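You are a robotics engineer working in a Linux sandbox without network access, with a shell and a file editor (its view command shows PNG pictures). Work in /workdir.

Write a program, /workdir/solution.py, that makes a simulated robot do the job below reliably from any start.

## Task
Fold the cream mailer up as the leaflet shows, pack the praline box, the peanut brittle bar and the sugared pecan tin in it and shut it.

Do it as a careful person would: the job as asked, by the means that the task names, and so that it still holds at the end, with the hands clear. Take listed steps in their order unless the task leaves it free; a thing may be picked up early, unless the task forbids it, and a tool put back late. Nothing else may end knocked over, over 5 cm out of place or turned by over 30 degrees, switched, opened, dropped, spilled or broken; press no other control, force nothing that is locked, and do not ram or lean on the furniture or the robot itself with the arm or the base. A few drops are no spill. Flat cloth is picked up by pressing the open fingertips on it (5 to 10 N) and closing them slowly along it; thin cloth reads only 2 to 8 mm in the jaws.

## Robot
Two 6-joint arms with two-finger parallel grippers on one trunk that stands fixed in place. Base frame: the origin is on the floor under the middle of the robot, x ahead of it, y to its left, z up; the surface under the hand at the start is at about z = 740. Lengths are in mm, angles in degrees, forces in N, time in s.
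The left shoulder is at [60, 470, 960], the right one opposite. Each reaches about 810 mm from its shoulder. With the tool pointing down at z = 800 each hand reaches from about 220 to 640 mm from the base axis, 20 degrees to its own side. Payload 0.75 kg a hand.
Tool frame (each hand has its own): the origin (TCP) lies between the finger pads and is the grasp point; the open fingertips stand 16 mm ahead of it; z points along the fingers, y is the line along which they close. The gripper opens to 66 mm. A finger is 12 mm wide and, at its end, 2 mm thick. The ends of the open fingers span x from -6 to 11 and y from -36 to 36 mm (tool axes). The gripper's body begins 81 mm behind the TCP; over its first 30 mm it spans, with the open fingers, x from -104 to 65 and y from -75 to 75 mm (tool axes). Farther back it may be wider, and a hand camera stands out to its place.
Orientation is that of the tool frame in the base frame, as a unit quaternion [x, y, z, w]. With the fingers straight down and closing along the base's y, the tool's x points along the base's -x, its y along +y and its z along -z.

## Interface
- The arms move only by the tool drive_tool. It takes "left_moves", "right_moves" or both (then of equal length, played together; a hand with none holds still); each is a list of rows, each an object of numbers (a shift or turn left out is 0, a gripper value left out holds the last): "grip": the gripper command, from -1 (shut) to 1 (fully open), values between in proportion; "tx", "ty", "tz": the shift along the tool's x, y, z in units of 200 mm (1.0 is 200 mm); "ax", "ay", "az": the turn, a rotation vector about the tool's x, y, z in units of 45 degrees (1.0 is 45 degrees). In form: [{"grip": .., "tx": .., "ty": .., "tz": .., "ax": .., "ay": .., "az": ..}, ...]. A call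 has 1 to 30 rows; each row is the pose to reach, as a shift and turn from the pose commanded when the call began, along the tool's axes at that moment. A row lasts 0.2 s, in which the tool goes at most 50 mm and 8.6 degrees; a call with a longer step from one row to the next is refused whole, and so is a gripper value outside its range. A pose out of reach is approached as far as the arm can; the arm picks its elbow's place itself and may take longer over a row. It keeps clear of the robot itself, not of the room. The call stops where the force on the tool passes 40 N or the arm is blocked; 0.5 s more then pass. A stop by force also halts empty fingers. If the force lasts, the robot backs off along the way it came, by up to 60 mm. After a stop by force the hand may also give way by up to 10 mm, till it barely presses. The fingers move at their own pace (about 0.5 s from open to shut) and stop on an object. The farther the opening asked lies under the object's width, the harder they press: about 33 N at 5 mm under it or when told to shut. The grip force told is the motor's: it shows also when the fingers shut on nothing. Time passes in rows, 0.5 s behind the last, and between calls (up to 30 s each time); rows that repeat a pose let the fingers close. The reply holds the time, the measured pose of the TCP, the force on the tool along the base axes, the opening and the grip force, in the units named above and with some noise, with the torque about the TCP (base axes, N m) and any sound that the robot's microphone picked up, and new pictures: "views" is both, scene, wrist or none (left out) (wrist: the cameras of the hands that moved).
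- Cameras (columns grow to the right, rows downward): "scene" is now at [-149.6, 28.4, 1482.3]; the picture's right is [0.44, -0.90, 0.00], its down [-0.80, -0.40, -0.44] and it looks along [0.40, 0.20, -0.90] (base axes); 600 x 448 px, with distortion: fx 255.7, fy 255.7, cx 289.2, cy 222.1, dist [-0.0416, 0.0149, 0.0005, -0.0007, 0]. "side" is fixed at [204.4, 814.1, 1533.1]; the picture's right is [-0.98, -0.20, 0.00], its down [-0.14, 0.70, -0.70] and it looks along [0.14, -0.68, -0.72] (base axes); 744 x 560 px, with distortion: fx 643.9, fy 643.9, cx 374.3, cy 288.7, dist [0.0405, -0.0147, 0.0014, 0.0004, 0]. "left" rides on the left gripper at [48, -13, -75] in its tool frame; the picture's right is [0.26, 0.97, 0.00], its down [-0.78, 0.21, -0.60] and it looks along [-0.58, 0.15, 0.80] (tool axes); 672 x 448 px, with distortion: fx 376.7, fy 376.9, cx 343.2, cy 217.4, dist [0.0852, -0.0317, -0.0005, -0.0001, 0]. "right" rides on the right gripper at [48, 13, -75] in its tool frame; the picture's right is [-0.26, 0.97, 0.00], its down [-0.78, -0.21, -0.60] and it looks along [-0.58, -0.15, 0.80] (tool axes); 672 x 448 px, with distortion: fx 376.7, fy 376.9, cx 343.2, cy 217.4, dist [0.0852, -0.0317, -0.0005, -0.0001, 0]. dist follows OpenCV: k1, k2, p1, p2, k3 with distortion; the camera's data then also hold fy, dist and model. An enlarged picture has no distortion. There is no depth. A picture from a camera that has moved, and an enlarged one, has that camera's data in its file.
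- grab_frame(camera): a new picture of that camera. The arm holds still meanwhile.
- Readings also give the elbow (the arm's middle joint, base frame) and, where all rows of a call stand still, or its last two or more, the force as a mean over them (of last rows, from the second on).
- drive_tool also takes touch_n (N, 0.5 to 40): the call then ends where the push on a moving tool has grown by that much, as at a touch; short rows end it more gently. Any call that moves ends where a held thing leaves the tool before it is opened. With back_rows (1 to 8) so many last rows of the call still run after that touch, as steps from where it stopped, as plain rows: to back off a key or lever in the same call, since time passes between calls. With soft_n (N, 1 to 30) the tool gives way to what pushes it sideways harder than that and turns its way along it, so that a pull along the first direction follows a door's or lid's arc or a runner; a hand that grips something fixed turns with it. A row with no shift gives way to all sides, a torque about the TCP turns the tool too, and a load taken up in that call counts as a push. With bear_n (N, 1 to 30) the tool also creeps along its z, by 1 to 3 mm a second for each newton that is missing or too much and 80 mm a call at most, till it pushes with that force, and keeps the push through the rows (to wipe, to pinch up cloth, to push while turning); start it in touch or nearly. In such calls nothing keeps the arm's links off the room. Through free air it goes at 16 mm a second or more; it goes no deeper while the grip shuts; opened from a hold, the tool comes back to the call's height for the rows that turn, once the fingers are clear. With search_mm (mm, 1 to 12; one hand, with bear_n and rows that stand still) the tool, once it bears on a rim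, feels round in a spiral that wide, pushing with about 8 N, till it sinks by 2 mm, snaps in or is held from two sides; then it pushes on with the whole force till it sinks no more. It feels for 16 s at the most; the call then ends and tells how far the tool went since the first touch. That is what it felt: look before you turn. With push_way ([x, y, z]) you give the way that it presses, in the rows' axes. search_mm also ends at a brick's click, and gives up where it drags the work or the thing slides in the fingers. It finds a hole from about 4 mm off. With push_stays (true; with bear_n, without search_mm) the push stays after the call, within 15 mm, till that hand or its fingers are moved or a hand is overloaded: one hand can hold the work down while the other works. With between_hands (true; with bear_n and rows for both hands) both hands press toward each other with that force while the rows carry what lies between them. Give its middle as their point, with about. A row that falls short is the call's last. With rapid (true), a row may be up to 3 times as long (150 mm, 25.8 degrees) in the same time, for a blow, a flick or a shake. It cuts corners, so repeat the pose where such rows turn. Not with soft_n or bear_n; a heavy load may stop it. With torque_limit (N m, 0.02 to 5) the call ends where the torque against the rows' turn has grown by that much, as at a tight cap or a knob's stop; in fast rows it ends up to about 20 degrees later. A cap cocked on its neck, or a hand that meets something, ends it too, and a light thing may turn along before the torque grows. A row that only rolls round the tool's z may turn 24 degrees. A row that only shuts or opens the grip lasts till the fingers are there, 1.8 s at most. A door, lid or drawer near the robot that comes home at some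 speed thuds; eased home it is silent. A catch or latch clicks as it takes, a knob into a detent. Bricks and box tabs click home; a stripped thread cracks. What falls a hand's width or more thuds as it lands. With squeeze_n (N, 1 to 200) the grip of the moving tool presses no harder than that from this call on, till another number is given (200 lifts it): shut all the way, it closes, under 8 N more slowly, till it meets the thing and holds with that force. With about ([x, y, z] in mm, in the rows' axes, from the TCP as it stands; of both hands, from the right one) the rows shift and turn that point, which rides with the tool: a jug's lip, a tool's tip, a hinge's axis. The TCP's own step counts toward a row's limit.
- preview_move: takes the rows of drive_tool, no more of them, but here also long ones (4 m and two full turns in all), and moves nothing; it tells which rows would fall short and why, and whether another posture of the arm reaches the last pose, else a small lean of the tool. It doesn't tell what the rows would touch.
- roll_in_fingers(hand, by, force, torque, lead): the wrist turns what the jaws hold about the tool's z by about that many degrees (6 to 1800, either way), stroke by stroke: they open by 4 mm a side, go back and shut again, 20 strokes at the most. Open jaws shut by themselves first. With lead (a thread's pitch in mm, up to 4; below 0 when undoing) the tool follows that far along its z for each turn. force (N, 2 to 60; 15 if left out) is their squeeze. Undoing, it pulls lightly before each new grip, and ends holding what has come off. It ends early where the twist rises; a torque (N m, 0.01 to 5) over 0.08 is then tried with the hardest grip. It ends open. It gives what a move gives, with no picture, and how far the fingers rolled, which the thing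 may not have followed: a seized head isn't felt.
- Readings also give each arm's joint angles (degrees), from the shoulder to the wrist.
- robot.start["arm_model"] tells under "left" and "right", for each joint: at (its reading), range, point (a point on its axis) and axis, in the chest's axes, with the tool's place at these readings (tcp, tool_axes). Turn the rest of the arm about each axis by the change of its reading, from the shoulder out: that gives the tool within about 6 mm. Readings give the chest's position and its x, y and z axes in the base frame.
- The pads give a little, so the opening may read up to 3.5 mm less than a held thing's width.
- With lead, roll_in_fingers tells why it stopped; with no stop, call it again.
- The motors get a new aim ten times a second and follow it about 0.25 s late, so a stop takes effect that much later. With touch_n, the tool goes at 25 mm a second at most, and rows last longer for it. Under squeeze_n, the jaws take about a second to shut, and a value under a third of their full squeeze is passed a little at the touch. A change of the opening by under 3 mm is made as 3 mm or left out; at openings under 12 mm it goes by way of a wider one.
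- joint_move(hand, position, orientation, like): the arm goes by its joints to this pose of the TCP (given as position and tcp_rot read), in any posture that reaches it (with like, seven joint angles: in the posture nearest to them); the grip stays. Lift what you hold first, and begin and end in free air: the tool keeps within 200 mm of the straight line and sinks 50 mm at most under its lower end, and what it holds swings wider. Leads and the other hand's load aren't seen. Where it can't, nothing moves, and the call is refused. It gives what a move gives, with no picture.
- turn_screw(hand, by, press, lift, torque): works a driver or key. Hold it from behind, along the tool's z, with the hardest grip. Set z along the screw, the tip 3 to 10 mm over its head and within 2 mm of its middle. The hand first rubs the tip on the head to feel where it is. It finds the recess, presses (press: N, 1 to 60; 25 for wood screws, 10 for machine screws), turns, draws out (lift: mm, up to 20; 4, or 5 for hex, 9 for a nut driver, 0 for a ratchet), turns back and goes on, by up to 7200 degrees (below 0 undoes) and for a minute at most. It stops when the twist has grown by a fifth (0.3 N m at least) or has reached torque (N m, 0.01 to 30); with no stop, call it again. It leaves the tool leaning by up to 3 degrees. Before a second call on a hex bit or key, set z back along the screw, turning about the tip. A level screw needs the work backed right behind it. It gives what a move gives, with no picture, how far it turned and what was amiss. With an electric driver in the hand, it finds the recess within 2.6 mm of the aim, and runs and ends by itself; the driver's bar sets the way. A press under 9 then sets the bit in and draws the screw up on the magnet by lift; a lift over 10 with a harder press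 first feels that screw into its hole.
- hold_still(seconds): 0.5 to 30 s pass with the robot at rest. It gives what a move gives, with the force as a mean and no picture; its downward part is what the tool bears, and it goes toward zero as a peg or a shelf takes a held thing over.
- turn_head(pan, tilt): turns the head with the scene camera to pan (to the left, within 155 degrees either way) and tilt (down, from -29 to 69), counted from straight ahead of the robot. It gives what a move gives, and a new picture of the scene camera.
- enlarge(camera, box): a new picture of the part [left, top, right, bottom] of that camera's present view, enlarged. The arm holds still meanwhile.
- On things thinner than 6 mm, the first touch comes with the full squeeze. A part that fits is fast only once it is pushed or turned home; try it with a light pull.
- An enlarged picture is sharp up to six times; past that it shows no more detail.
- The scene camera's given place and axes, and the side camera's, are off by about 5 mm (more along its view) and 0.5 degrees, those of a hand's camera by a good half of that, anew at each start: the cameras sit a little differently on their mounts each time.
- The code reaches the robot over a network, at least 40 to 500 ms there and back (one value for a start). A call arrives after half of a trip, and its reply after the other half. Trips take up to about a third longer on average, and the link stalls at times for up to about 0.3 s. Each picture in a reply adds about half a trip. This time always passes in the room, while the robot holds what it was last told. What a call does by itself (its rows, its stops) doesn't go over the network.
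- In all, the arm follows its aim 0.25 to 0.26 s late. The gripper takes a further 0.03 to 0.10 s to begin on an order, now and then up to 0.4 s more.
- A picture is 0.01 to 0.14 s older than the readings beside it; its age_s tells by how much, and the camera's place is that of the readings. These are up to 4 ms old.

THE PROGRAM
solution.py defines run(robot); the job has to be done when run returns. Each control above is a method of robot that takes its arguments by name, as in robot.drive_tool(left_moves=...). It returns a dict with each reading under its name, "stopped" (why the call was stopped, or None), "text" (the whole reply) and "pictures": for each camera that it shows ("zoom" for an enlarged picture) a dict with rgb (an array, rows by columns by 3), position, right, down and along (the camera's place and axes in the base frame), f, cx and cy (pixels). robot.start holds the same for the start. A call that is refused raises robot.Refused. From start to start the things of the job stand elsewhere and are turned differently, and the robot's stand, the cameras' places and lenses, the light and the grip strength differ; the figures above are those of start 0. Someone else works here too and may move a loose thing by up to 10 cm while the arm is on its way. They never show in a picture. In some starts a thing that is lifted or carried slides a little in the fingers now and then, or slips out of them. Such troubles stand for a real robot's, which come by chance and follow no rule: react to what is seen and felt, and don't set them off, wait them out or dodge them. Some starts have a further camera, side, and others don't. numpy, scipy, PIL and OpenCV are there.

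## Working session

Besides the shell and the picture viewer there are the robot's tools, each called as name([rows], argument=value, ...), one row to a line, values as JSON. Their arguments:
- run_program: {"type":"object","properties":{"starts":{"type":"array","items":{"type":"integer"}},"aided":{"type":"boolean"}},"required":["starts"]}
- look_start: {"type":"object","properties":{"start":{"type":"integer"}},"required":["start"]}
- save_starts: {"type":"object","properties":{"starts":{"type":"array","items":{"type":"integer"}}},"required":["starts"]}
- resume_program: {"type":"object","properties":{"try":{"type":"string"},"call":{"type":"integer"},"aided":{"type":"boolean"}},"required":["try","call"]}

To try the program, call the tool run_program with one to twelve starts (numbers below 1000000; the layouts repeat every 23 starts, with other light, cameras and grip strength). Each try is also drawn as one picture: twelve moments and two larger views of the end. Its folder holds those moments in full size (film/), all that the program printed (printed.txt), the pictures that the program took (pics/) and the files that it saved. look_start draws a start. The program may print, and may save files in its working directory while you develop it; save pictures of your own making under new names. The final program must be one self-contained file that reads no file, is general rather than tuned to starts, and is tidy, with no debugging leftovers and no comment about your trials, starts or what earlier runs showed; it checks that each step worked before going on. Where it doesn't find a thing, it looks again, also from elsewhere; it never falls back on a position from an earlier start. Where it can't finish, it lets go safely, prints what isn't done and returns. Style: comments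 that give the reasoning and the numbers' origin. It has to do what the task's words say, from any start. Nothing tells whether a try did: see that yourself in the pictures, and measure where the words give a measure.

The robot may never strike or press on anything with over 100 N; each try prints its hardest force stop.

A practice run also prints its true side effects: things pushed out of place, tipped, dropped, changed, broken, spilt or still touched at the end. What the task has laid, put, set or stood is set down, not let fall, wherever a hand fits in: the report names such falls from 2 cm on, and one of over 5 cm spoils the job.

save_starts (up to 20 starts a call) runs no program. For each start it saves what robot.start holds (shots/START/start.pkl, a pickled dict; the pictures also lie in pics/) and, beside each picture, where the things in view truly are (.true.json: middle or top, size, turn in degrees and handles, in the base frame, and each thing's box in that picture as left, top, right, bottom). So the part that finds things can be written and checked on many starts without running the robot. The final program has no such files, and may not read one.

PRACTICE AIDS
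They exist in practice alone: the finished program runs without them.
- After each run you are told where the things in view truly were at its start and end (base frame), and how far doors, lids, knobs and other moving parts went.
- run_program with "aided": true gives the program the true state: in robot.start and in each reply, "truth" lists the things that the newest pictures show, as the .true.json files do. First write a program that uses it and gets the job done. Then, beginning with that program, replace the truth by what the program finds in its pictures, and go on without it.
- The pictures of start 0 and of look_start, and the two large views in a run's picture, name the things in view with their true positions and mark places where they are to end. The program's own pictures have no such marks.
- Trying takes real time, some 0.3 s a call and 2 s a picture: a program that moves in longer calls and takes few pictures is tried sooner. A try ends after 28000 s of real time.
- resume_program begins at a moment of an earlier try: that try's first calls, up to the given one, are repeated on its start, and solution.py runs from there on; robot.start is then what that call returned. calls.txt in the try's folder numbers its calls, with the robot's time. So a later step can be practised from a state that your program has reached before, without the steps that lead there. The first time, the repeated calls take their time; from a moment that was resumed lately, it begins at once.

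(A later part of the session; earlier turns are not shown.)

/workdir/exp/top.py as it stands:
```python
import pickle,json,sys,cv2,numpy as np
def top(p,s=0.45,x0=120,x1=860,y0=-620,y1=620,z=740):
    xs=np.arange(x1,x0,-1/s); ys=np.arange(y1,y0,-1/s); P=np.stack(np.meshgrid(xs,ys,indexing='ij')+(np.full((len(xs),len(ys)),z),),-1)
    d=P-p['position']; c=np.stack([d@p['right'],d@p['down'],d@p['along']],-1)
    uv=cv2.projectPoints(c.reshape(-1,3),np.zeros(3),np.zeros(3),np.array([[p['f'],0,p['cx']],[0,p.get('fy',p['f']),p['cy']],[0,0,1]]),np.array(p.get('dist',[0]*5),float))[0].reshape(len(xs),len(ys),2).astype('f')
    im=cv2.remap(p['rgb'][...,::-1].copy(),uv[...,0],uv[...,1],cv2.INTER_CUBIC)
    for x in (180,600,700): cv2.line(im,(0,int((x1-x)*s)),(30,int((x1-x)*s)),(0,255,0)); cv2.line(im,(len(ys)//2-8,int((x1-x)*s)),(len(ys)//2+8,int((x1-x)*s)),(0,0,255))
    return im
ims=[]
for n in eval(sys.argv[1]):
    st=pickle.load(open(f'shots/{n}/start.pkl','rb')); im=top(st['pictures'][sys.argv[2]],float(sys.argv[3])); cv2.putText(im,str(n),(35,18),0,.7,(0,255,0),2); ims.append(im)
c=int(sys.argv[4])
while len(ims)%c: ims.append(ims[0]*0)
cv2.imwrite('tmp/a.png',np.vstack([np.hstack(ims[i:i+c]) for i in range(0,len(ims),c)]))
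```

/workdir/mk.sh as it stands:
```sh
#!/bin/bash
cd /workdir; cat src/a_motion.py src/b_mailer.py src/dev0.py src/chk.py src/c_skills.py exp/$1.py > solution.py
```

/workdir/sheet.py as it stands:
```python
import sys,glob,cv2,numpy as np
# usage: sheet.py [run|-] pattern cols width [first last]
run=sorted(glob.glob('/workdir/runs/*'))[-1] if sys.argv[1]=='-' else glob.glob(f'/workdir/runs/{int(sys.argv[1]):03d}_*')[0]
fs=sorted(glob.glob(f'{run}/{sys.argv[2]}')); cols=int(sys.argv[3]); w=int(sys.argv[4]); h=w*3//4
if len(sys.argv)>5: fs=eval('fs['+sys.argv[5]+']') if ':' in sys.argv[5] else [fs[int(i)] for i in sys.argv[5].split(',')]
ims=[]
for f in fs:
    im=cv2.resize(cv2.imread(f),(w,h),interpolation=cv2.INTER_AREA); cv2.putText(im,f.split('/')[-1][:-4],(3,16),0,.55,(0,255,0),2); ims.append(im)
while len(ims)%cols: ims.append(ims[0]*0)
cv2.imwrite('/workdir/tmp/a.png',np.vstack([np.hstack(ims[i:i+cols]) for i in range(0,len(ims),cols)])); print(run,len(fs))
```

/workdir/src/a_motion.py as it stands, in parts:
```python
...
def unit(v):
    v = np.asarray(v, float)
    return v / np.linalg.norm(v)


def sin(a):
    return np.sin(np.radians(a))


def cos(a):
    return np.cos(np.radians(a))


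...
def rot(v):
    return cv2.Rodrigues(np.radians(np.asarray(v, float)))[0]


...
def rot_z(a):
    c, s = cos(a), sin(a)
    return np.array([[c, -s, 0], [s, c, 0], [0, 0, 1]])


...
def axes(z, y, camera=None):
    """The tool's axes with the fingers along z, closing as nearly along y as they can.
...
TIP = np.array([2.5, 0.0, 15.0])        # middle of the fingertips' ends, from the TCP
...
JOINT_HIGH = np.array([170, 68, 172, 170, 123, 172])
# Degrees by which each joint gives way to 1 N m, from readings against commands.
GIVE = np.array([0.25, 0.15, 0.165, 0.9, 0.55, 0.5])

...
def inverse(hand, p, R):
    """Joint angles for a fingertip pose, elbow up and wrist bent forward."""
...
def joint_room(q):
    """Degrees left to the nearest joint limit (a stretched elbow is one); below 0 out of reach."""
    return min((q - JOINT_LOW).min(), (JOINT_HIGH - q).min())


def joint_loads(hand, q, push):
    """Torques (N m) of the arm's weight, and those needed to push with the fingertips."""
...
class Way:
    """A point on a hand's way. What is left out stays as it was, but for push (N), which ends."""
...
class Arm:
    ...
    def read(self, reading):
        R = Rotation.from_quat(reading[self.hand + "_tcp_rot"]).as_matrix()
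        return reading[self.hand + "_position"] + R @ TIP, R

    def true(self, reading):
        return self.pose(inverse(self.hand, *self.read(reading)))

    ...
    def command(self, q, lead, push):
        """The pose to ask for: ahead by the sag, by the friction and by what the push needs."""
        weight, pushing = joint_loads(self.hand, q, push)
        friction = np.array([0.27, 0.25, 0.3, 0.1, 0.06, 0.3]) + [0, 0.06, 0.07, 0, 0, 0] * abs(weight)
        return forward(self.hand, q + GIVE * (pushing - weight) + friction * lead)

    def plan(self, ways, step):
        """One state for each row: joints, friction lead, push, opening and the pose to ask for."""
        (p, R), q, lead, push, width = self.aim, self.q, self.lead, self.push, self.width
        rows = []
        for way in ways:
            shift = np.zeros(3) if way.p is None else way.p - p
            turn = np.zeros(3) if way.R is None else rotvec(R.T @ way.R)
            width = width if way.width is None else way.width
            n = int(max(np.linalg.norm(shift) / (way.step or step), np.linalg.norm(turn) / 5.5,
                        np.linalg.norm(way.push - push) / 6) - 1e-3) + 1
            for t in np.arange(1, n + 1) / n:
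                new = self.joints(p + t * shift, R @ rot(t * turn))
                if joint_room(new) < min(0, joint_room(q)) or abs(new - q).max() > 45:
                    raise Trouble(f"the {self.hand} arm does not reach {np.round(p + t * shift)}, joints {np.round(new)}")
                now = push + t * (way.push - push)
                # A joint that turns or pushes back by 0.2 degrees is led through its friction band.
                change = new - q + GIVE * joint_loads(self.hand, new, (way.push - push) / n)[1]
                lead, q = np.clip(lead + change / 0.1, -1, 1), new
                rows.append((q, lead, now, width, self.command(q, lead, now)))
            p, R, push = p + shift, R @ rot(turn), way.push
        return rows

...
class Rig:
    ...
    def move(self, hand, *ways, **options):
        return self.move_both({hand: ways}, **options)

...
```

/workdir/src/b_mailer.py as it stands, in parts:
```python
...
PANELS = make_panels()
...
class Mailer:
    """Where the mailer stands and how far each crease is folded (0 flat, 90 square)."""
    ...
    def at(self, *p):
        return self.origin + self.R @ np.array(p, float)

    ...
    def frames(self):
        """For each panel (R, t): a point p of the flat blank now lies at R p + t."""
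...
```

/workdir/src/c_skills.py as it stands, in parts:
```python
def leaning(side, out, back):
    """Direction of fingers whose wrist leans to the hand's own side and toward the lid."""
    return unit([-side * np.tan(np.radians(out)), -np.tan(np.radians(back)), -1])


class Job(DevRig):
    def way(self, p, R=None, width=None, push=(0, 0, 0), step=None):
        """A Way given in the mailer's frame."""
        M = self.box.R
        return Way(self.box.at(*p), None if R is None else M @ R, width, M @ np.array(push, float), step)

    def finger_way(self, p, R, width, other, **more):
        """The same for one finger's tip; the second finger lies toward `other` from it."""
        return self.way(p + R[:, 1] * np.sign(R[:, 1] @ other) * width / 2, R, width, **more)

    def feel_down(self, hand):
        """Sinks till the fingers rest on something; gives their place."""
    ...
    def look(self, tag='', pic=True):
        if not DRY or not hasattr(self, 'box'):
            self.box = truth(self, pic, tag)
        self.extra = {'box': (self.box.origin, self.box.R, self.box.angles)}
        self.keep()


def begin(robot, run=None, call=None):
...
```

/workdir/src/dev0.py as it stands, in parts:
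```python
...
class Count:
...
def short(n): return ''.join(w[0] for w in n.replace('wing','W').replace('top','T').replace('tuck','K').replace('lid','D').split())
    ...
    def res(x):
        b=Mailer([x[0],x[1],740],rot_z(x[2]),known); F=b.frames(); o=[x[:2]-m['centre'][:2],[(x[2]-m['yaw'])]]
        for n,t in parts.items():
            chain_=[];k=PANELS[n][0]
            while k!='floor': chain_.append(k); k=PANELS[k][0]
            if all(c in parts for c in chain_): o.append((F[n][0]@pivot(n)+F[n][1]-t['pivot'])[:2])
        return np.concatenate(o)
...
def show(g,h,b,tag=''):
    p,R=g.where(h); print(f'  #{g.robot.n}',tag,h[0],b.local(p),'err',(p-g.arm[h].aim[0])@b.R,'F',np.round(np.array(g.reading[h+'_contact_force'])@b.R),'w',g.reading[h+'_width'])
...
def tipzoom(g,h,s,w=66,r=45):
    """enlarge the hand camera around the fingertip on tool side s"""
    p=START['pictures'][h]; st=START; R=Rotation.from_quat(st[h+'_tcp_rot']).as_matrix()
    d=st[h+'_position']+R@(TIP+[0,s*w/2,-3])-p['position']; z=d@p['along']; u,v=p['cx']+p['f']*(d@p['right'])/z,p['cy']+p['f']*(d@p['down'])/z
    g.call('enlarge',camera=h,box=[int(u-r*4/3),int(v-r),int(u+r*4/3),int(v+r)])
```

View /workdir/runs/021_start4/film.png

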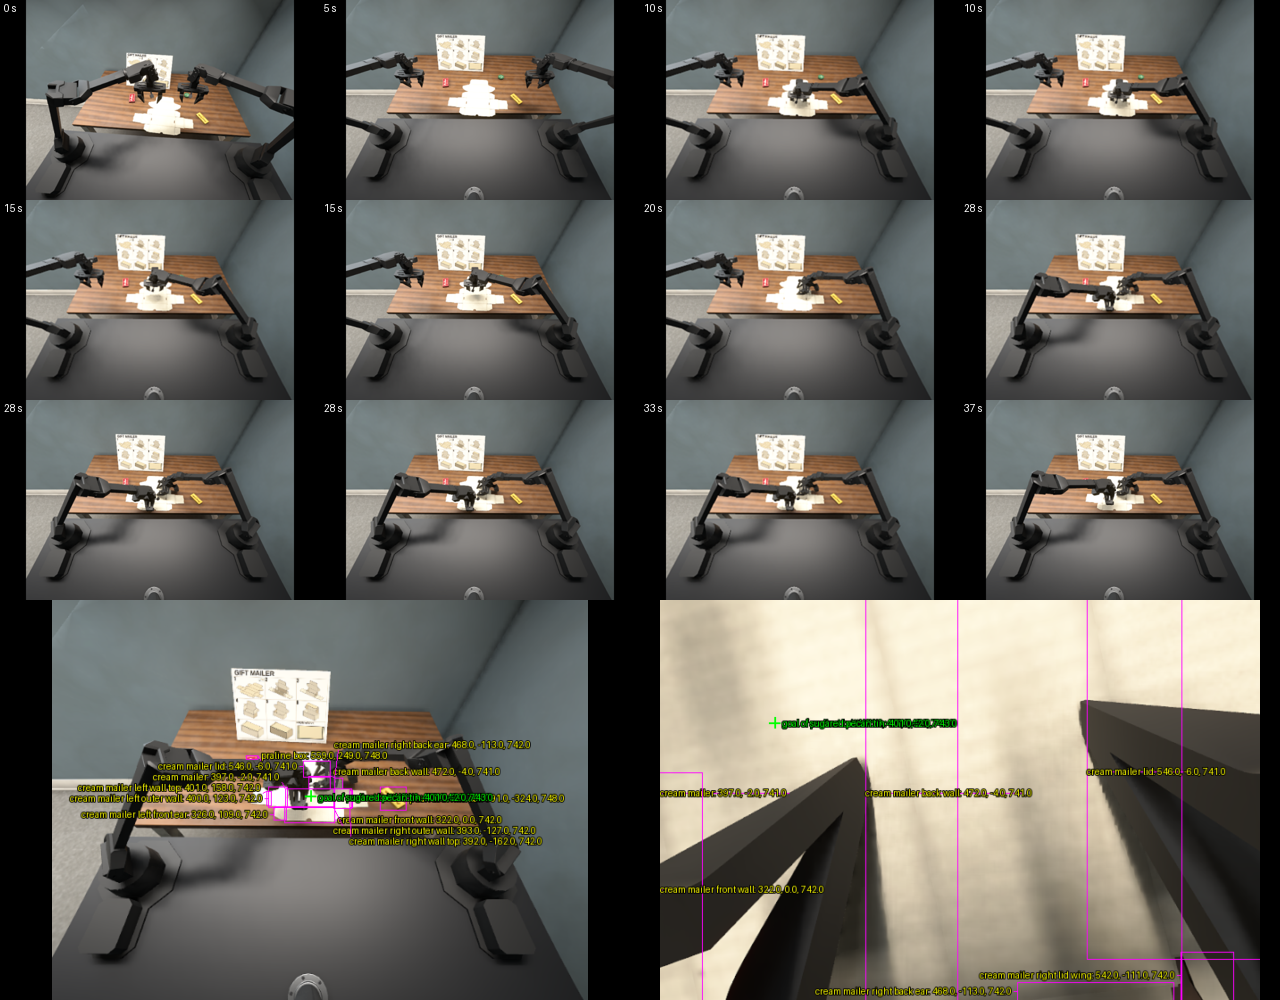

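```bash
cd /workdir; python3 exp/top.py 'range(23)' scene 0.3 4; python3 - <<'E'
import json
for n in range(23):
    T=json.load(open(f'shots/{n}/pics/000_scene.true.json'))['things']
    d={t['name']:t for t in T}
    print(n,*[(k[:6],d[k]['centre'][:2],d[k]['yaw']) for k in ('cream mailer','praline box','peanut brittle bar','sugared pecan tin') if k in d])
E
```

```text
0 ('cream ', [423.0, 87.0], 103.0) ('pralin', [403.0, 437.0], 63.0) ('peanut', [350.0, -135.0], -164.0) ('sugare', [234.0, -153.0], -90.0)
1 ('cream ', [366.0, -117.0], -70.0) ('pralin', [508.0, 364.0], 168.0) ('peanut', [544.0, -358.0], 175.0) ('sugare', [301.0, -341.0], -105.0)
2 ('cream ', [393.0, 25.0], -55.0) ('pralin', [512.0, 268.0], -62.0) ('peanut', [635.0, -218.0], 145.0) ('sugare', [400.0, -270.0], -157.0)
3 ('cream ', [372.0, 39.0], -96.0) ('pralin', [592.0, 386.0], 170.0) ('peanut', [656.0, -143.0], 159.0) ('sugare', [379.0, -303.0], -49.0)
4 ('cream ', [353.0, -24.0], -94.0) ('pralin', [559.0, 249.0], 8.0) ('peanut', [391.0, -324.0], 33.0) ('sugare', [629.0, -235.0], 49.0)
5 ('cream ', [356.0, 12.0], -109.0) ('pralin', [561.0, 233.0], 77.0) ('peanut', [530.0, -249.0], 124.0) ('sugare', [449.0, -355.0], 42.0)
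6 ('cream ', [323.0, 45.0], -109.0) ('pralin', [503.0, 301.0], -162.0) ('peanut', [404.0, -244.0], -141.0) ('sugare', [536.0, -156.0], -4.0)
7 ('cream ', [337.0, -65.0], -52.0) ('pralin', [584.0, 300.0], 10.0) ('peanut', [504.0, -276.0], 68.0) ('sugare', [394.0, -312.0], 43.0)
8 ('cream ', [345.0, -20.0], -82.0) ('pralin', [389.0, 372.0], 133.0) ('peanut', [514.0, -241.0], -21.0) ('sugare', [386.0, -298.0], -5.0)
9 ('cream ', [379.0, -192.0], -64.0) ('pralin', [528.0, 174.0], -74.0) ('peanut', [637.0, -479.0], 50.0) ('sugare', [351.0, -407.0], 122.0)
10 ('cream ', [348.0, 99.0], -91.0) ('pralin', [539.0, 322.0], 32.0) ('peanut', [482.0, -112.0], -41.0) ('sugare', [449.0, -289.0], -160.0)
11 ('cream ', [367.0, -64.0], -98.0) ('pralin', [527.0, 266.0], -148.0) ('peanut', [430.0, -359.0], 113.0) ('sugare', [616.0, -286.0], -58.0)
12 ('cream ', [362.0, -49.0], -104.0) ('pralin', [536.0, 155.0], -32.0) ('peanut', [440.0, -444.0], -101.0) ('sugare', [513.0, -302.0], 0.0)
13 ('cream ', [370.0, 71.0], -88.0) ('pralin', [413.0, 461.0], 78.0) ('peanut', [644.0, -88.0], -5.0) ('sugare', [520.0, -260.0], -15.0)
14 ('cream ', [335.0, -12.0], -97.0) ('pralin', [636.0, 209.0], 131.0) ('peanut', [440.0, -290.0], -29.0) ('sugare', [400.0, -395.0], 89.0)
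15 ('cream ', [421.0, -22.0], 31.0) ('pralin', [407.0, 278.0], 45.0) ('peanut', [431.0, -278.0], 109.0) ('sugare', [423.0, -422.0], -123.0)
16 ('cream ', [350.0, 92.0], -168.0) ('pralin', [578.0, 393.0], 176.0) ('peanut', [430.0, -236.0], 171.0) ('sugare', [266.0, -235.0], -44.0)
17 ('cream ', [331.0, -211.0], -110.0) ('pralin', [546.0, 229.0], -71.0) ('peanut', [353.0, -421.0], 97.0) ('sugare', [518.0, -454.0], 78.0)
18 ('cream ', [455.0, -163.0], 139.0) ('pralin', [414.0, 184.0], 24.0) ('peanut', [451.0, -441.0], -73.0) ('sugare', [286.0, -382.0], 117.0)
19 ('cream ', [378.0, 30.0], -102.0) ('pralin', [515.0, 326.0], -179.0) ('peanut', [486.0, -223.0], 97.0) ('sugare', [458.0, -336.0], -88.0)
20 ('cream ', [307.0, 28.0], -81.0) ('pralin', [495.0, 367.0], 44.0) ('peanut', [456.0, -190.0], -2.0) ('sugare', [553.0, -302.0], 68.0)
21 ('cream ', [298.0, -169.0], -127.0) ('pralin', [295.0, 252.0], 66.0) ('peanut', [411.0, -469.0], 98.0) ('sugare', [281.0, -463.0], 180.0)
22 ('cream ', [323.0, 11.0], -100.0) ('pralin', [552.0, 235.0], -106.0) ('peanut', [444.0, -261.0], 33.0) ('sugare', [249.0, -363.0], -26.0)
```

View /workdir/tmp/a.png

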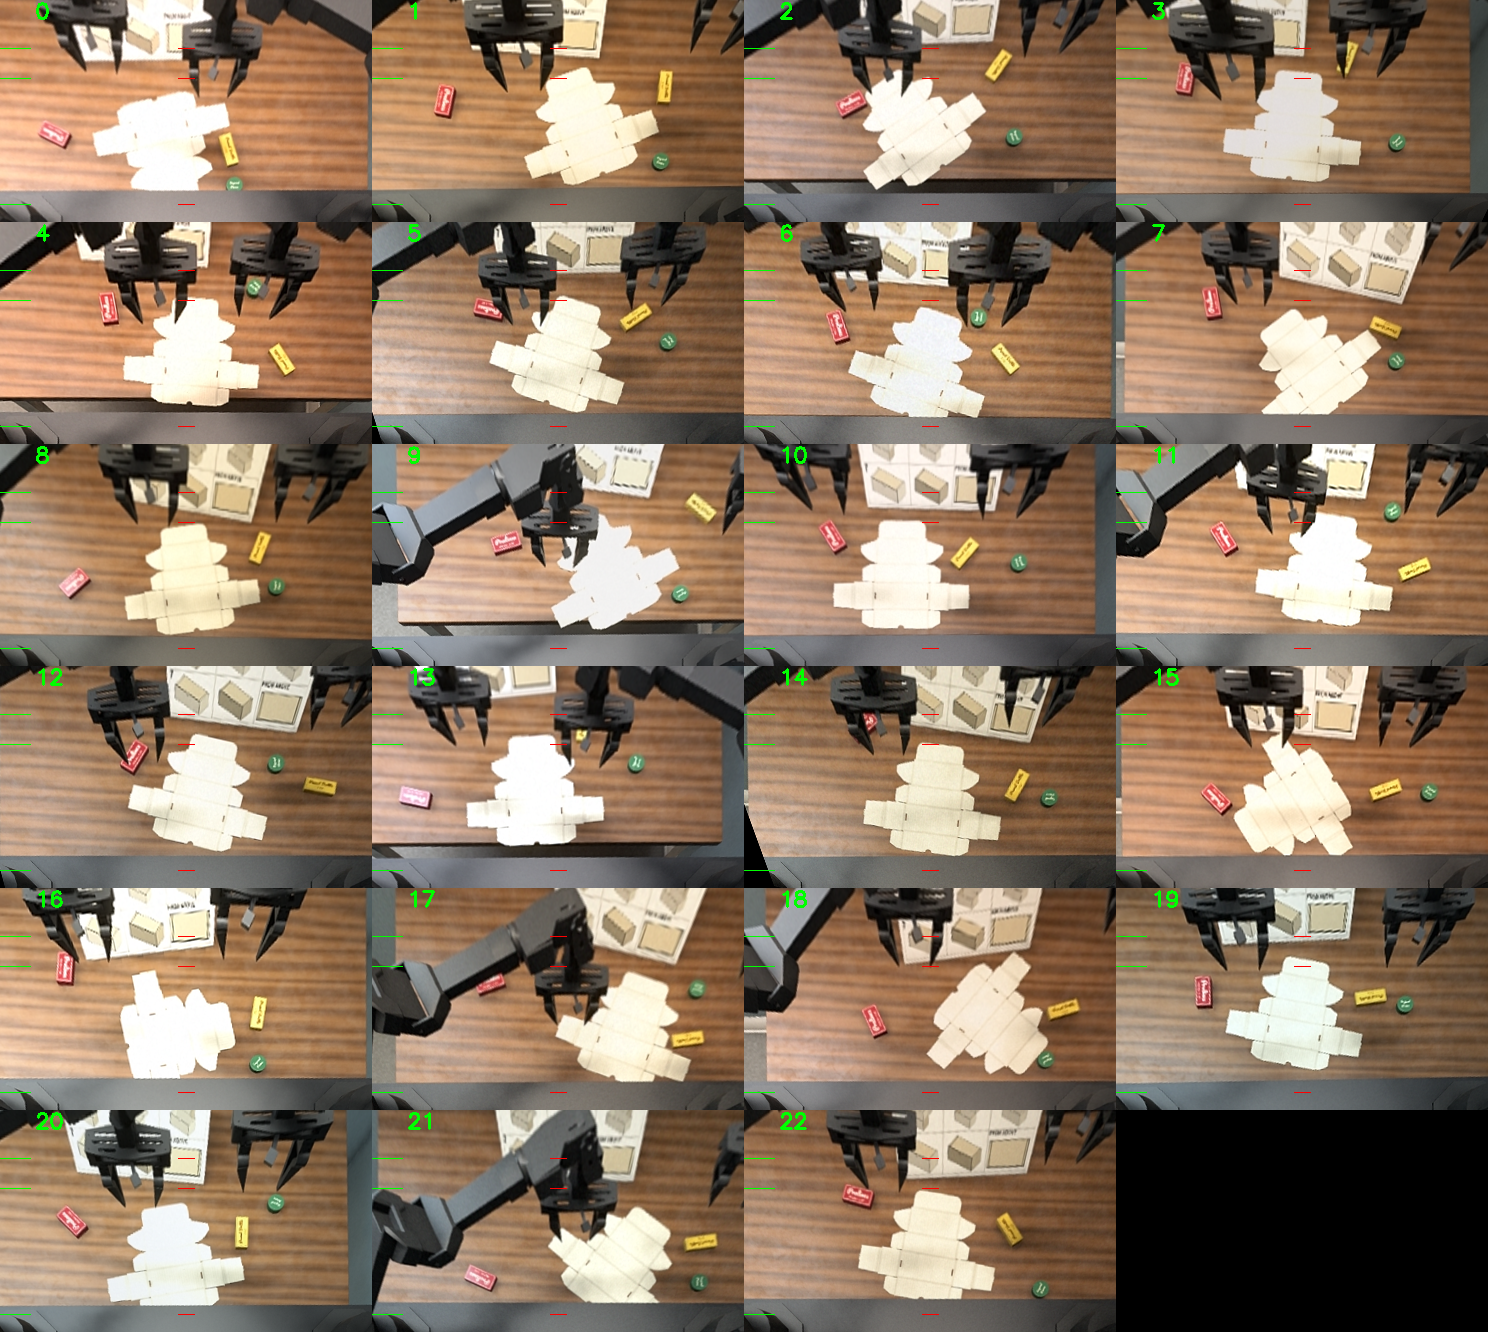

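```bash
cd /workdir; python3 - <<'E'
s=open('src/a_motion.py').read()
s=s.replace('''# Degrees by which each joint gives way to 1 N m, from readings against commands.
GIVE = np.array([0.25, 0.15, 0.165, 0.9, 0.55, 0.5])''','''# Degrees by which each joint gives way to 1 N m of push and of the arm's own weight,
# from readings against commands.
GIVE = np.array([0.38, 0.22, 0.25, 0.9, 0.45, 2.3])
SAG = np.array([0.25, 0.15, 0.165, 0.9, 0.55, 0.5])''')
s=s.replace("q + GIVE * (pushing - weight) + friction * lead","q + GIVE * pushing - SAG * weight + friction * lead")
s=s.replace('''                # A joint that turns or pushes back by 0.2 degrees is led through its friction band.
                change = new - q + GIVE * joint_loads(self.hand, new, (way.push - push) / n)[1]
                lead, q = np.clip(lead + change / 0.1, -1, 1), new
''','''                # A joint that turns back by 0.2 degrees is led through its friction band;
                # at rest against something the friction fades.
                resting = way.p is None and way.R is None and now.any()
                lead, q = np.clip(lead + (new - q) / 0.1, -1, 1) * (not resting), new
''')
open('src/a_motion.py','w').write(s)
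E
cat > exp/e14.py <<'E'
def run(robot):
    g=begin(robot,21,23); h='left'; s=-1
    g.look('start')
    g.move('right',Way(push=-20*Z)); show(g,'right',g.box)
    for lean_,N in ((10,6),(10,10),(10,15),(2,10),(20,10)):
        g.look(pic=False)
        R = axes(leaning(s, 0, -lean_), Y, -s * X)
        tip = lambda angle, r, **more: g.finger_way(np.array([s * 25, -44 - r * cos(angle), r * sin(angle)]), R, 66, Y, **more)
        g.move(h,g.finger_way(np.array([s * 25, -111, 8]), R, 66, Y))
        z = g.feel_down(h)[2] - tip(0, 68).p[2]; g.arm[h].shift[2] -= z
        print('== lean',lean_,'N',N,'z',round(z,1))
        g.move(h, tip(0, 67, push=-2 * Z), tip(0, 62.3, push=-2 * Z, step=2), Way(push=g.box.R@[0, N, -3]))
        show(g,h,g.box); tipzoom(g,h,np.sign(R[1, 1]) * -1)
        for a in (2,4,7,10):
            L=.36*a
            g.move(h,tip(a, 62.3, push=[0, N * cos(a)+L*sin(a), L*cos(a)-N * sin(a)],step=1)); show(g,h,g.box); g.look(a,False)
            if a>3 and g.box.angles['front']<1.5: break
        tipzoom(g,h,np.sign(R[1, 1]) * -1)
        g.move(h,tip(a,68),g.finger_way(np.array([s * 25, -113, 12]), R, 66, Y))
E
./mk.sh e14
```

```text
(no output)
```

resume_program(try="021_start4", call=23, aided=true)

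```text
start 4: the program ran to its end; ended at 90 s after 93 calls; force stops 0; side effects: gift box is still touched; gift box back is still touched; picture: runs/024_start4/film.png
truly, at the start (base frame, mm): cream mailer middle [353.0, -24.0, 741.0], turned -94.0 degrees; praline box middle [559.0, 249.0, 748.0], turned 8.0 degrees; cream mailer inside top [357.0, -25.0, 743.0], turned -94.0 degrees; peanut brittle bar middle [391.0, -324.0, 748.0], turned 33.0 degrees; sugared pecan tin middle [629.0, -235.0, 748.0], turned 49.0 degrees; cream mailer right outer wall middle [345.0, -149.0, 741.0], turned to -0.0 degrees (shut 90.0, open 0.0); cream mailer right wall top middle [343.0, -184.0, 741.0], turned to -0.0 degrees (shut 90.0, open 0.0); cream mailer right front ear middle [273.0, -128.0, 741.0], turned to -0.0 degrees (shut 90.0, open 0.0); cream mailer right inner wall middle [341.0, -218.0, 741.0], turned to -0.0 degrees (shut 90.0, open 0.0); cream mailer right back ear middle [420.0, -138.0, 741.0], turned to 0.0 degrees (shut 90.0, open 0.0); cream mailer left front ear middle [287.0, 89.0, 741.0], turned to -0.0 degrees (shut 90.0, open 0.0); cream mailer front wall middle [278.0, -20.0, 741.0], turned to -0.0 degrees (shut 90.0, open 0.0); cream mailer left outer wall middle [361.0, 100.0, 741.0], turned to -0.0 degrees (shut 90.0, open 0.0); cream mailer left wall top middle [363.0, 135.0, 741.0], turned to -0.0 degrees (shut 90.0, open 0.0); cream mailer back wall middle [429.0, -29.0, 741.0], turned to -0.0 degrees (shut 90.0, open 0.0); cream mailer left inner wall middle [366.0, 169.0, 741.0], turned to -0.0 degrees (shut 90.0, open 0.0)
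truly, at the end (base frame, mm): cream mailer middle [411.0, -6.0, 741.0], turned -95.0 degrees; praline box middle [559.0, 249.0, 748.0], turned 8.0 degrees; cream mailer inside top [415.0, -7.0, 743.0], turned -95.0 degrees; peanut brittle bar middle [391.0, -324.0, 748.0], turned 33.0 degrees; sugared pecan tin middle [629.0, -235.0, 748.0], turned 49.0 degrees; cream mailer back wall middle [487.0, -14.0, 741.0], turned to -0.0 degrees (shut 90.0, open 0.0); cream mailer front wall middle [336.0, 1.0, 741.0], turned to -0.0 degrees (shut 90.0, open 0.0); cream mailer right back ear middle [474.0, -122.0, 742.0], turned to 0.1 degrees (shut 90.0, open 0.0); cream mailer left front ear middle [348.0, 109.0, 742.0], turned to 0.0 degrees (shut 90.0, open 0.0); cream mailer lid middle [560.0, -21.0, 742.0], turned to 0.0 degrees (shut 90.0, open 0.0); cream mailer right outer wall middle [399.0, -131.0, 742.0], turned to 0.0 degrees (shut 90.0, open 0.0); cream mailer right lid wing middle [549.0, -125.0, 742.0], turned to 0.0 degrees (shut 90.0, open 0.0); cream mailer left outer wall middle [423.0, 118.0, 742.0], turned to 0.1 degrees (shut 90.0, open 0.0); cream mailer left back ear middle [495.0, 95.0, 742.0], turned to 0.1 degrees (shut 90.0, open 0.0); cream mailer right front ear middle [327.0, -108.0, 742.0], turned to 0.0 degrees (shut 90.0, open 0.0); cream mailer right wall top middle [396.0, -166.0, 742.0], turned to 0.0 degrees (shut 90.0, open 0.0)
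truly, parts that move: cream mailer right outer wall turns from 90 (shut) to 0 (open) degrees: -0 at the start, -0 to 0.1 on the way, 0 at the end; cream mailer right wall top turns from 90 (shut) to 0 (open) degrees: -0 at the start, -0 to -0 on the way, 0 at the end; cream mailer right front ear turns from 90 (shut) to 0 (open) degrees: -0 at the start, -0 to -0 on the way, 0 at the end; cream mailer right inner wall turns from 90 (shut) to 0 (open) degrees: -0 at the start, -0 to -0 on the way, -0 at the end; cream mailer right back ear turns from 90 (shut) to 0 (open) degrees: 0 at the start, 0 to 0.1 on the way, 0.1 at the end; cream mailer left front ear turns from 90 (shut) to 0 (open) degrees: -0 at the start, -0 to -0 on the way, 0 at the end; cream mailer front wall turns from 90 (shut) to 0 (open) degrees: -0 at the start, -0 to 9.2 on the way, -0 at the end; cream mailer left outer wall turns from 90 (shut) to 0 (open) degrees: -0 at the start, -0 to 0.1 on the way, 0.1 at the end
r [-0.1 -1.2 -1.3] F [-2. -5. -4.] w 65.9
  #39 7 t38 [396.9  -2.4] -91.5  f=5
  #41  l [-25.5 -74.2  15.1] err [-0.5 -1.4 -1.4] F [-2. -6. -5.] w 65.9
  #41 10 t39 [397.1  -2.4] -91.5 tilt1 b=1 f=6
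  #44  t41 [397.1  -2.4] -91.5  
== lean 10 N 10 z 0.1
  #50  l [-25.3 -74.5   5.9] err [-0.3 -0.7  0.2] F [-3. -7. -0.] w 65.9
  #53  l [-25.6 -74.6   7.3] err [-0.6 -0.8 -0.6] F [-0. -7. -4.] w 65.9
  #53 2 t46 [397.3  -2.4] -91.7  f=2
  #55  l [-25.1 -74.7   8.2] err [-0.1 -1.  -1.9] F [ 4. -4. -5.] w 65.9
  #55 4 t48 [397.3  -2.5] -91.7  f=2
  #57  l [-24.7 -74.2  12.5] err [ 0.3 -0.9 -0.8] F [ 3. -5. -6.] w 65.9
  #57 7 t49 [397.9  -2.5] -91.8  f=6
  #59  l [-24.4 -74.3  15.6] err [ 0.6 -1.5 -1. ] F [-2. -7. -6.] w 65.9
  #59 10 t51 [397.9  -2.5] -91.8 tilt1 b=1 f=7
  #62  t52 [398.   -2.5] -91.8  
== lean 10 N 15 z -0.3
  #68  l [-25.7 -73.5   7.1] err [-0.7  0.3  1.4] F [ -5. -10.   1.] w 65.9
  #71  l [-25.8 -72.7   8. ] err [-0.8  1.1  0.1] F [-2. -9. -3.] w 65.9
  #71 2 t58 [399.9  -3.1] -92.5  f=1
  #73  l [-25.7 -69.6  11. ] err [-0.7  4.   0.9] F [-1. -8. -4.] w 65.9
  #73 4 t60 [404.5  -4.5] -93.8  f=4
  #75  l [-24.8 -72.4  13.2] err [ 0.2  1.  -0.1] F [ -3. -10.  -6.] w 65.9
  #75 7 t62 [406.6  -5.2] -94.2  f=6
  #77  l [-25.6 -69.6  17.2] err [-0.6  3.3  0.6] F [ 3. -7. -4.] w 65.9
  #77 10 t64 [410.5  -6.2] -95.3  f=9
  #80  t66 [410.5  -6.2] -95.3  
== lean 2 N 10 z 0.9
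  #86  l [-25.2 -74.1   1.9] err [-0.2 -0.8  0.8] F [ -5. -11.   1.] w 65.9
  #89  l [-25.2 -73.8   2.8] err [-0.2 -0.6 -0.5] F [ 1. -5. -4.] w 65.9
  #89 2 t72 [410.6  -6.2] -95.4  f=1
  #91  l [-24.9 -73.9   4.4] err [ 0.1 -0.7 -1.1] F [-0. -7. -4.] w 65.9
  #91 4 t73 [410.6  -6.2] -95.4  f=2
  #93  l [-24.5 -73.4   7.6] err [ 0.5 -0.6 -1.2] F [ 2. -5. -5.] w 65.9
  #93 7 t74 [410.8  -6.3] -95.4  f=5
  #95  l [-31.8 -52.   20. ] err [-6.8 20.4  8.1] F [-1. -0. -4.] w 65.9
  #95 10 t76 [410.9  -6.4] -95.5  
  #98  t78 [410.9  -6.4] -95.5  
== lean 20 N 10 z -0.1
  #104  l [-25.4 -76.8  11.7] err [-0.4 -1.6  0.4] F [-5. -8. -0.] w 65.9
  #107  l [-25.  -76.7  12.9] err [-0.  -1.5 -0.6] F [ 2. -5. -4.] w 65.9
  #107 2 t84 [411.   -6.4] -95.5  f=2
  #109  l [-24.9 -76.9  13.3] err [ 0.1 -1.7 -2.4] F [ 2. -6. -4.] w 65.9
  #109 4 t85 [411.   -6.4] -95.5  f=2
  #111  l [-25.  -76.4  16.7] err [-0.  -1.5 -2.2] F [ 0. -7. -5.] w 65.9
  #111 7 t87 [411.   -6.4] -95.5  f=5
  #113  l [-24.5 -76.   20.8] err [ 0.5 -1.7 -1.4] F [ 3. -7. -5.] w 65.9
  #113 10 t88 [411.   -6.4] -95.5  f=9
```

```bash
cd /workdir; cat $(ls -d runs/* | tail -1)/printed.txt | cut -c1-110; python3 sheet.py - 'pics/*zoom.png' 4 320
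```

```text
  #24 start t28 [396.7  -2. ] -91.6  
  #26  r [11.  63.9  2.6] err [ 0.6 -0.1 -0. ] F [-1. -1. 16.] w 65.9
  #26  t29 [396.7  -2. ] -91.6  
== lean 10 N 6 z 0.1
  #32  l [-25.5 -74.9   6.4] err [-0.5 -1.1  0.7] F [-4. -6.  1.] w 65.9
  #35  l [-25.4 -74.9   6.9] err [-0.4 -1.1 -1. ] F [ 0. -4. -4.] w 65.9
  #35 2 t35 [396.7  -2. ] -91.6  f=1
  #37  l [-25.7 -74.7   8.9] err [-0.7 -1.  -1.2] F [ 4. -3. -5.] w 65.9
  #37 4 t36 [396.7  -2.1] -91.6  f=2
  #39  l [-25.1 -74.6  12. ] err [-0.1 -1.2 -1.3] F [-2. -5. -4.] w 65.9
  #39 7 t38 [396.9  -2.4] -91.5  f=5
  #41  l [-25.5 -74.2  15.1] err [-0.5 -1.4 -1.4] F [-2. -6. -5.] w 65.9
  #41 10 t39 [397.1  -2.4] -91.5 tilt1 b=1 f=6
  #44  t41 [397.1  -2.4] -91.5  
== lean 10 N 10 z 0.1
  #50  l [-25.3 -74.5   5.9] err [-0.3 -0.7  0.2] F [-3. -7. -0.] w 65.9
  #53  l [-25.6 -74.6   7.3] err [-0.6 -0.8 -0.6] F [-0. -7. -4.] w 65.9
  #53 2 t46 [397.3  -2.4] -91.7  f=2
  #55  l [-25.1 -74.7   8.2] err [-0.1 -1.  -1.9] F [ 4. -4. -5.] w 65.9
  #55 4 t48 [397.3  -2.5] -91.7  f=2
  #57  l [-24.7 -74.2  12.5] err [ 0.3 -0.9 -0.8] F [ 3. -5. -6.] w 65.9
  #57 7 t49 [397.9  -2.5] -91.8  f=6
  #59  l [-24.4 -74.3  15.6] err [ 0.6 -1.5 -1. ] F [-2. -7. -6.] w 65.9
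  #59 10 t51 [397.9  -2.5] -91.8 tilt1 b=1 f=7
  #62  t52 [398.   -2.5] -91.8  
== lean 10 N 15 z -0.3
  #68  l [-25.7 -73.5   7.1] err [-0.7  0.3  1.4] F [ -5. -10.   1.] w 65.9
  #71  l [-25.8 -72.7   8. ] err [-0.8  1.1  0.1] F [-2. -9. -3.] w 65.9
  #71 2 t58 [399.9  -3.1] -92.5  f=1
  #73  l [-25.7 -69.6  11. ] err [-0.7  4.   0.9] F [-1. -8. -4.] w 65.9
  #73 4 t60 [404.5  -4.5] -93.8  f=4
  #75  l [-24.8 -72.4  13.2] err [ 0.2  1.  -0.1] F [ -3. -10.  -6.] w 65.9
  #75 7 t62 [406.6  -5.2] -94.2  f=6
  #77  l [-25.6 -69.6  17.2] err [-0.6  3.3  0.6] F [ 3. -7. -4.] w 65.9
  #77 10 t64 [410.5  -6.2] -95.3  f=9
  #80  t66 [410.5  -6.2] -95.3  
== lean 2 N 10 z 0.9
  #86  l [-25.2 -74.1   1.9] err [-0.2 -0.8  0.8] F [ -5. -11.   1.] w 65.9
  #89  l [-25.2 -73.8   2.8] err [-0.2 -0.6 -0.5] F [ 1. -5. -4.] w 65.9
  #89 2 t72 [410.6  -6.2] -95.4  f=1
  #91  l [-24.9 -73.9   4.4] err [ 0.1 -0.7 -1.1] F [-0. -7. -4.] w 65.9
  #91 4 t73 [410.6  -6.2] -95.4  f=2
  #93  l [-24.5 -73.4   7.6] err [ 0.5 -0.6 -1.2] F [ 2. -5. -5.] w 65.9
  #93 7 t74 [410.8  -6.3] -95.4  f=5
  #95  l [-31.8 -52.   20. ] err [-6.8 20.4  8.1] F [-1. -0. -4.] w 65.9
  #95 10 t76 [410.9  -6.4] -95.5  
  #98  t78 [410.9  -6.4] -95.5  
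== lean 20 N 10 z -0.1
  #104  l [-25.4 -76.8  11.7] err [-0.4 -1.6  0.4] F [-5. -8. -0.] w 65.9
  #107  l [-25.  -76.7  12.9] err [-0.  -1.5 -0.6] F [ 2. -5. -4.] w 65.9
  #107 2 t84 [411.   -6.4] -95.5  f=2
  #109  l [-24.9 -76.9  13.3] err [ 0.1 -1.7 -2.4] F [ 2. -6. -4.] w 65.9
  #109 4 t85 [411.   -6.4] -95.5  f=2
  #111  l [-25.  -76.4  16.7] err [-0.  -1.5 -2.2] F [ 0. -7. -5.] w 65.9
  #111 7 t87 [411.   -6.4] -95.5  f=5
  #113  l [-24.5 -76.   20.8] err [ 0.5 -1.7 -1.4] F [ 3. -7. -5.] w 65.9
  #113 10 t88 [411.   -6.4] -95.5  f=9
/workdir/runs/024_start4 10
```

View /workdir/tmp/a.png

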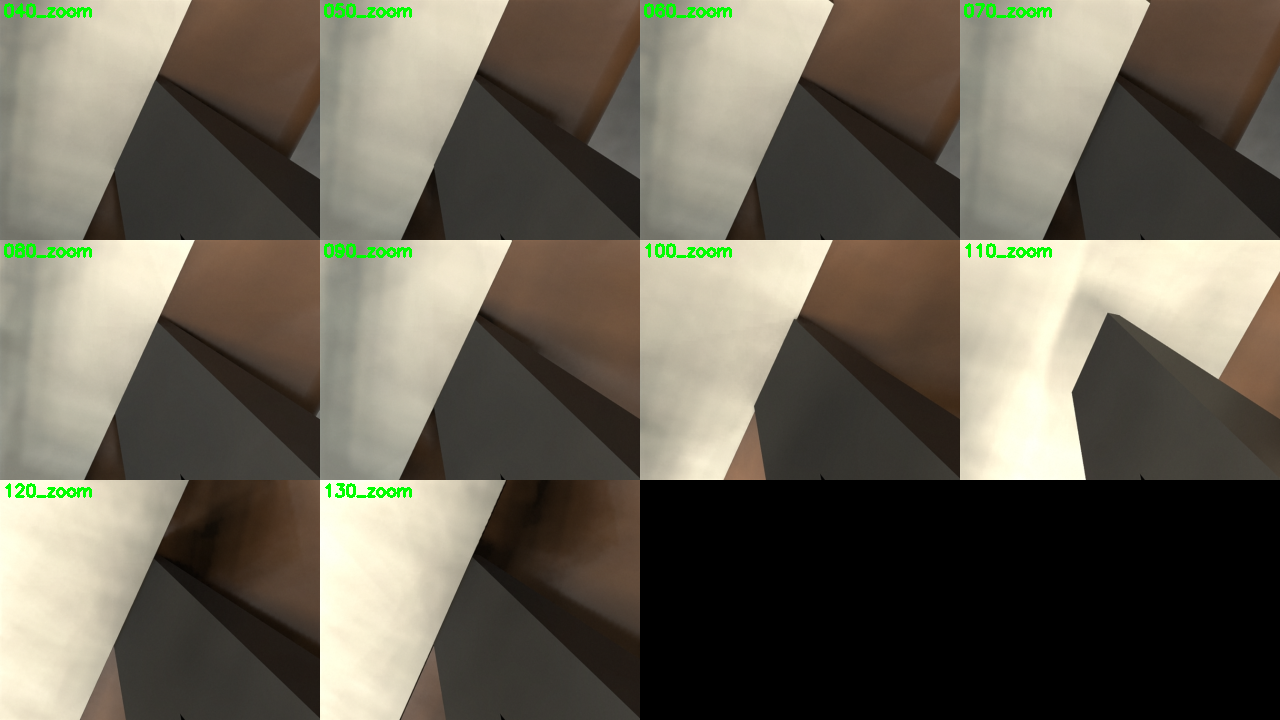

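```bash
cd /workdir
cat > src/chk.py <<'E'
from scipy.spatial import cKDTree
def _box(x,y,z,n=5,m=9): return np.array([[a,b,c] for a in np.linspace(*x,n) for b in np.linspace(*y,m) for c in np.linspace(*z,n)],float)
_HP={}
def hand_parts(w):
    w=round(w)
    if w in _HP: return _HP[w]
    P={'rail':_box((-19,19),(-75,75),(-106,-79),4,16),'body':_box((-37,28),(-30,30),(-140,-90),4,5),'dummy':_box((-112,-37),(-22,22),(-140,-100),6,4),'wrist':_box((-26,28),(-28,28),(-225,-140),5,4),'cam':_box((38,65),(-25,25),(-97,-72),3,5)}
    P={k:v-TIP for k,v in P.items()}
    for s in (-1,1):
        f=lambda ds:np.array([[a*(5.5+.32*min(d,68)),s*(w/2+(1-c)*.1*d+c*(2+.42*min(d,68))),-d] for d in ds for a in np.linspace(-1,1,5) for c in (0,.5,1)])
        P[f'f{s:+d}']=f(np.arange(24,95,4)); P[f't{s:+d}']=f(np.arange(0,24,3))
    _HP[w]=P; return P
_SDF={}
def _sdf(n):
    if n not in _SDF:
        im=np.zeros((1000,1000),'u1'); cv2.fillPoly(im,[np.round((PANELS[n][3]+500)*8).astype(int)],1,shift=3)
        _SDF[n]=cv2.distanceTransform(1-im,cv2.DIST_L2,5)-cv2.distanceTransform(im,cv2.DIST_L2,5)
    return _SDF[n]
def gaps(h,p,R,w,b=None,other=None,skip=()):
    out={}; F=b.frames() if b is not None else {}
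    if other is not None: tree=cKDTree(np.vstack(list(hand_parts(other[2]).values()))@other[1].T+other[0])
    for k,v in hand_parts(w).items():
        P=v@R.T+p
        if k[0]!='t': out[k+'/table']=P[:,2].min()-740
        out[k+'/stand']=np.maximum(P[:,0]-180,P[:,2]-833).min()-8
        for n,(A,t) in F.items():
            if n in skip or (k[0],n) in skip: continue
            L=(P-t)@A; dz=np.maximum(abs(L[:,2]-1.5)-1.5,0); i=np.clip(np.round(L[:,:2]+500).astype(int),0,999); e=_sdf(n)[i[:,1],i[:,0]]
            d=np.hypot(np.maximum(e,0),dz); j=(e<0)&(dz<4)
            if j.any() and (L[e<0,2].max()>1.5>L[e<0,2].min()): d=np.r_[d,-min(-e[j].min(),L[e<0,2].max(),3-L[e<0,2].min())]
            out[k+'/'+short(n)]=d.min()
        if other is not None: out[k+'/other']=tree.query(P)[0].min()-10
    out['room']=joint_room(inverse(h,p,R))
    return out
def near(h,p,R,w,b=None,other=None,lim=5,skip=()):
    return ', '.join(f'{k} {d:.0f}' for k,d in gaps(h,p,R,w,b,other,skip).items() if d<lim)
def draw(b,hands,name='/workdir/tmp/a.png',views=((20,35),(-90,0),(0,0),(0,90))):
    ims=[]
    for az,el in views:
        V=np.array([[1,0,0],[0,-sin(el),-cos(el)],[0,cos(el),-sin(el)]])@rot_z(az)@rot_z(90); c=b.at(0,20,70)
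        pr=lambda P:np.round((P-c)@V.T[:,:2]*1.0+[260,210]).astype(int)
        im=np.full((400,520,3),255,'u1')
        for n,(A,t) in b.frames().items(): cv2.polylines(im,[pr(np.c_[PANELS[n][3],np.full(len(PANELS[n][3]),1.5)]@A.T+t)],True,(0,120,200),1)
        for (p,R,w),col in zip(hands,((200,0,0),(0,150,0))):
            for v in hand_parts(w).values(): cv2.polylines(im,[cv2.convexHull(pr(v@R.T+p))],True,col,1)
        ims.append(im)
    cv2.imwrite(name,np.vstack([np.hstack(ims[:2]),np.hstack(ims[2:])]))
E
cat > exp/opt.py <<'E'
import os; os.environ['DRY']='1'
for f in ('a_motion','b_mailer','dev0','chk'): exec(open(f'/workdir/src/{f}.py').read())
def leaning(side, out, back): return unit([-side * np.tan(np.radians(out)), -np.tan(np.radians(back)), -1])
def B(cx=380,cy=0,yaw=-90,**a): return Mailer([cx,cy,740],rot_z(yaw),{k.replace('_',' '):v for k,v in a.items()})
def P(b,p,R,w): return b.at(*p),b.R@R,w
def fingerP(b,p,R,w,other): return P(b,p+R[:,1]*np.sign(R[:,1]@other)*w/2,R,w)
def search(f,lo,hi,n=500,seed=0):
    rng=np.random.default_rng(seed); lo,hi=np.array(lo,float),np.array(hi,float); X_=rng.uniform(lo,hi,(n//2,len(lo))); V=[f(x) for x in X_]; res=[]
    for i in np.argsort(V)[::-1][:3]:
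        x,v=X_[i],V[i]
        for k in range(n//4):
            y=np.clip(x+rng.normal(size=len(x))*(hi-lo)*.08*(1-.8*k/(n//4)),lo,hi); u=f(y)
            if u>v: x,v=y,u
        res.append((round(v,1),np.round(x)))
    return res
E
cat > tmp/o1.py <<'E'
exec(open('/workdir/exp/opt.py').read())
def hold(x): return axes(leaning(1,x[2],x[3]),rot_z(x[4])@Y)
def score(x,show=False):
    R=hold(x); m=99
    for fa,lean,out,w,r,xl in ((0,15,0,66,62,-25),(60,15,0,66,62,-25),(100,15,15,40,52,-25),(141,15,25,30,52,-25)):
        b=B(front=fa,back=38); RL=axes(leaning(-1,out,-lean),Y,X)
        L=fingerP(b,np.array([xl,-44-r*cos(fa),r*sin(fa)+2]),RL,w,Y); H=P(b,[x[0],x[1],3],R,0)
        g=gaps('right',*H,b,L,skip=('floor',)); g['room']*=2; m=min(m,min(g.values()))
        if show: print(fa,near('right',*H,b,L,12,skip=('floor',)),'|',near('left',*L,b,H,12))
    if show: draw(b,[L,H])
    return m
for y in (0,8,15):
    r=search(score,[0,y,15,-10,-180],[40,y+.1,50,35,180],120); print(y,r)
score(r[0][1],True)
E
time python3 tmp/o1.py
```

```text
0 [(np.float64(-6.9), array([ 39.,   0.,  18.,  28., 180.])), (np.float64(-7.1), array([  33.,    0.,   20.,   28., -180.])), (np.float64(-8.1), array([   3.,    0.,   16.,   30., -148.]))]
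8 [(np.float64(-2.8), array([28.,  8., 21., 22.,  5.])), (np.float64(-4.1), array([  30.,    8.,   33.,   27., -161.])), (np.float64(0.0), array([  31.,    8.,   22.,   22., -180.]))]
15 [(np.float64(2.0), array([22., 15., 16., 17., -6.])), (np.float64(-1.2), array([ 28.,  15.,  41.,  19., -81.])), (np.float64(-1.5), array([ 21.,  15.,  22.,  11., 100.]))]
0 rail/D 5, room 11 | t+1/f 0, room 3
60 rail/D 5, room 11 | t+1/f 0, room 10
100 rail/D 5, cam/other 2, room 11 | f-1/other 2, t+1/f -2
141 rail/D 5, cam/other 6, f-1/f 2, room 11 | cam/other 11, f-1/other 6, t+1/f -3
real	0m15.088s
user	0m14.130s
sys	0m0.315s
```

```bash
cd /workdir; cat >> exp/opt.py <<'E'
def tilted(b,a):
    """floor raised about the back hinge by a, the back panel staying where it is"""
    R=b.R@rot(-a*X); h=np.array([0,44,1.5]); return Mailer(b.at(*h)-R@h,R,{**b.angles,'back':a})
E
cat > tmp/o1.py <<'E'
exec(open('/workdir/exp/opt.py').read())
def hold(x): return axes(leaning(1,x[2],x[3]),rot_z(x[4])@Y)
def score(x,show=False):
    R=hold(x); m=99
    for a in (0,50,A):
        b0=B(390); b=tilted(b0,a); RL=axes(leaning(-1,0,-15),Y,X); r=150 if a<40 else 138
        L=fingerP(b0,np.array([-25,44-r*cos(a),r*sin(a)]),RL,66,Y); H=P(b0,[x[0],x[1],3],R,0)
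        g=gaps('right',*H,b,L,skip=(('t','back'),)); m=min(m,min(g.values()))
        if show: print(a,near('right',*H,b,L,14),'|',near('left',*L,b,H,12))
    if show: draw(b,[L,H])
    return m
for A in (75,90):
    r=search(score,[0,58,15,-10,-180],[40,66,50,40,180],160); print(A,r)
score(r[0][1],True)
E
time python3 tmp/o1.py
```

```text
75 [(np.float64(3.7), array([ 1., 63., 42., 21., 88.])), (np.float64(4.2), array([  36.,   61.,   36.,   26., -118.])), (np.float64(0.8), array([25., 66., 15., 12., 95.]))]
90 [(np.float64(-4.8), array([ 33.,  61.,  33.,  30., 134.])), (np.float64(-2.1), array([ 37.,  64.,  43.,  33., 110.])), (np.float64(-3.2), array([ 29.,  62.,  49.,  37., 133.]))]
0 f-1/table 13, f-1/b 10, t-1/b -2, t+1/b 0, room -4 | t+1/f 0, room 4
50 f-1/table 13, f-1/b 10, t-1/b -2, t+1/b 0, room -4 | f+1/f 11, t+1/f -4
90 rail/f 4, cam/f 10, cam/ro -5, cam/rfe 0, f-1/table 13, f-1/b 10, t-1/b -2, t+1/b 0, room -4 | f+1/f 11, t+1/f -2
real	0m9.745s
user	0m9.552s
sys	0m0.149s
```

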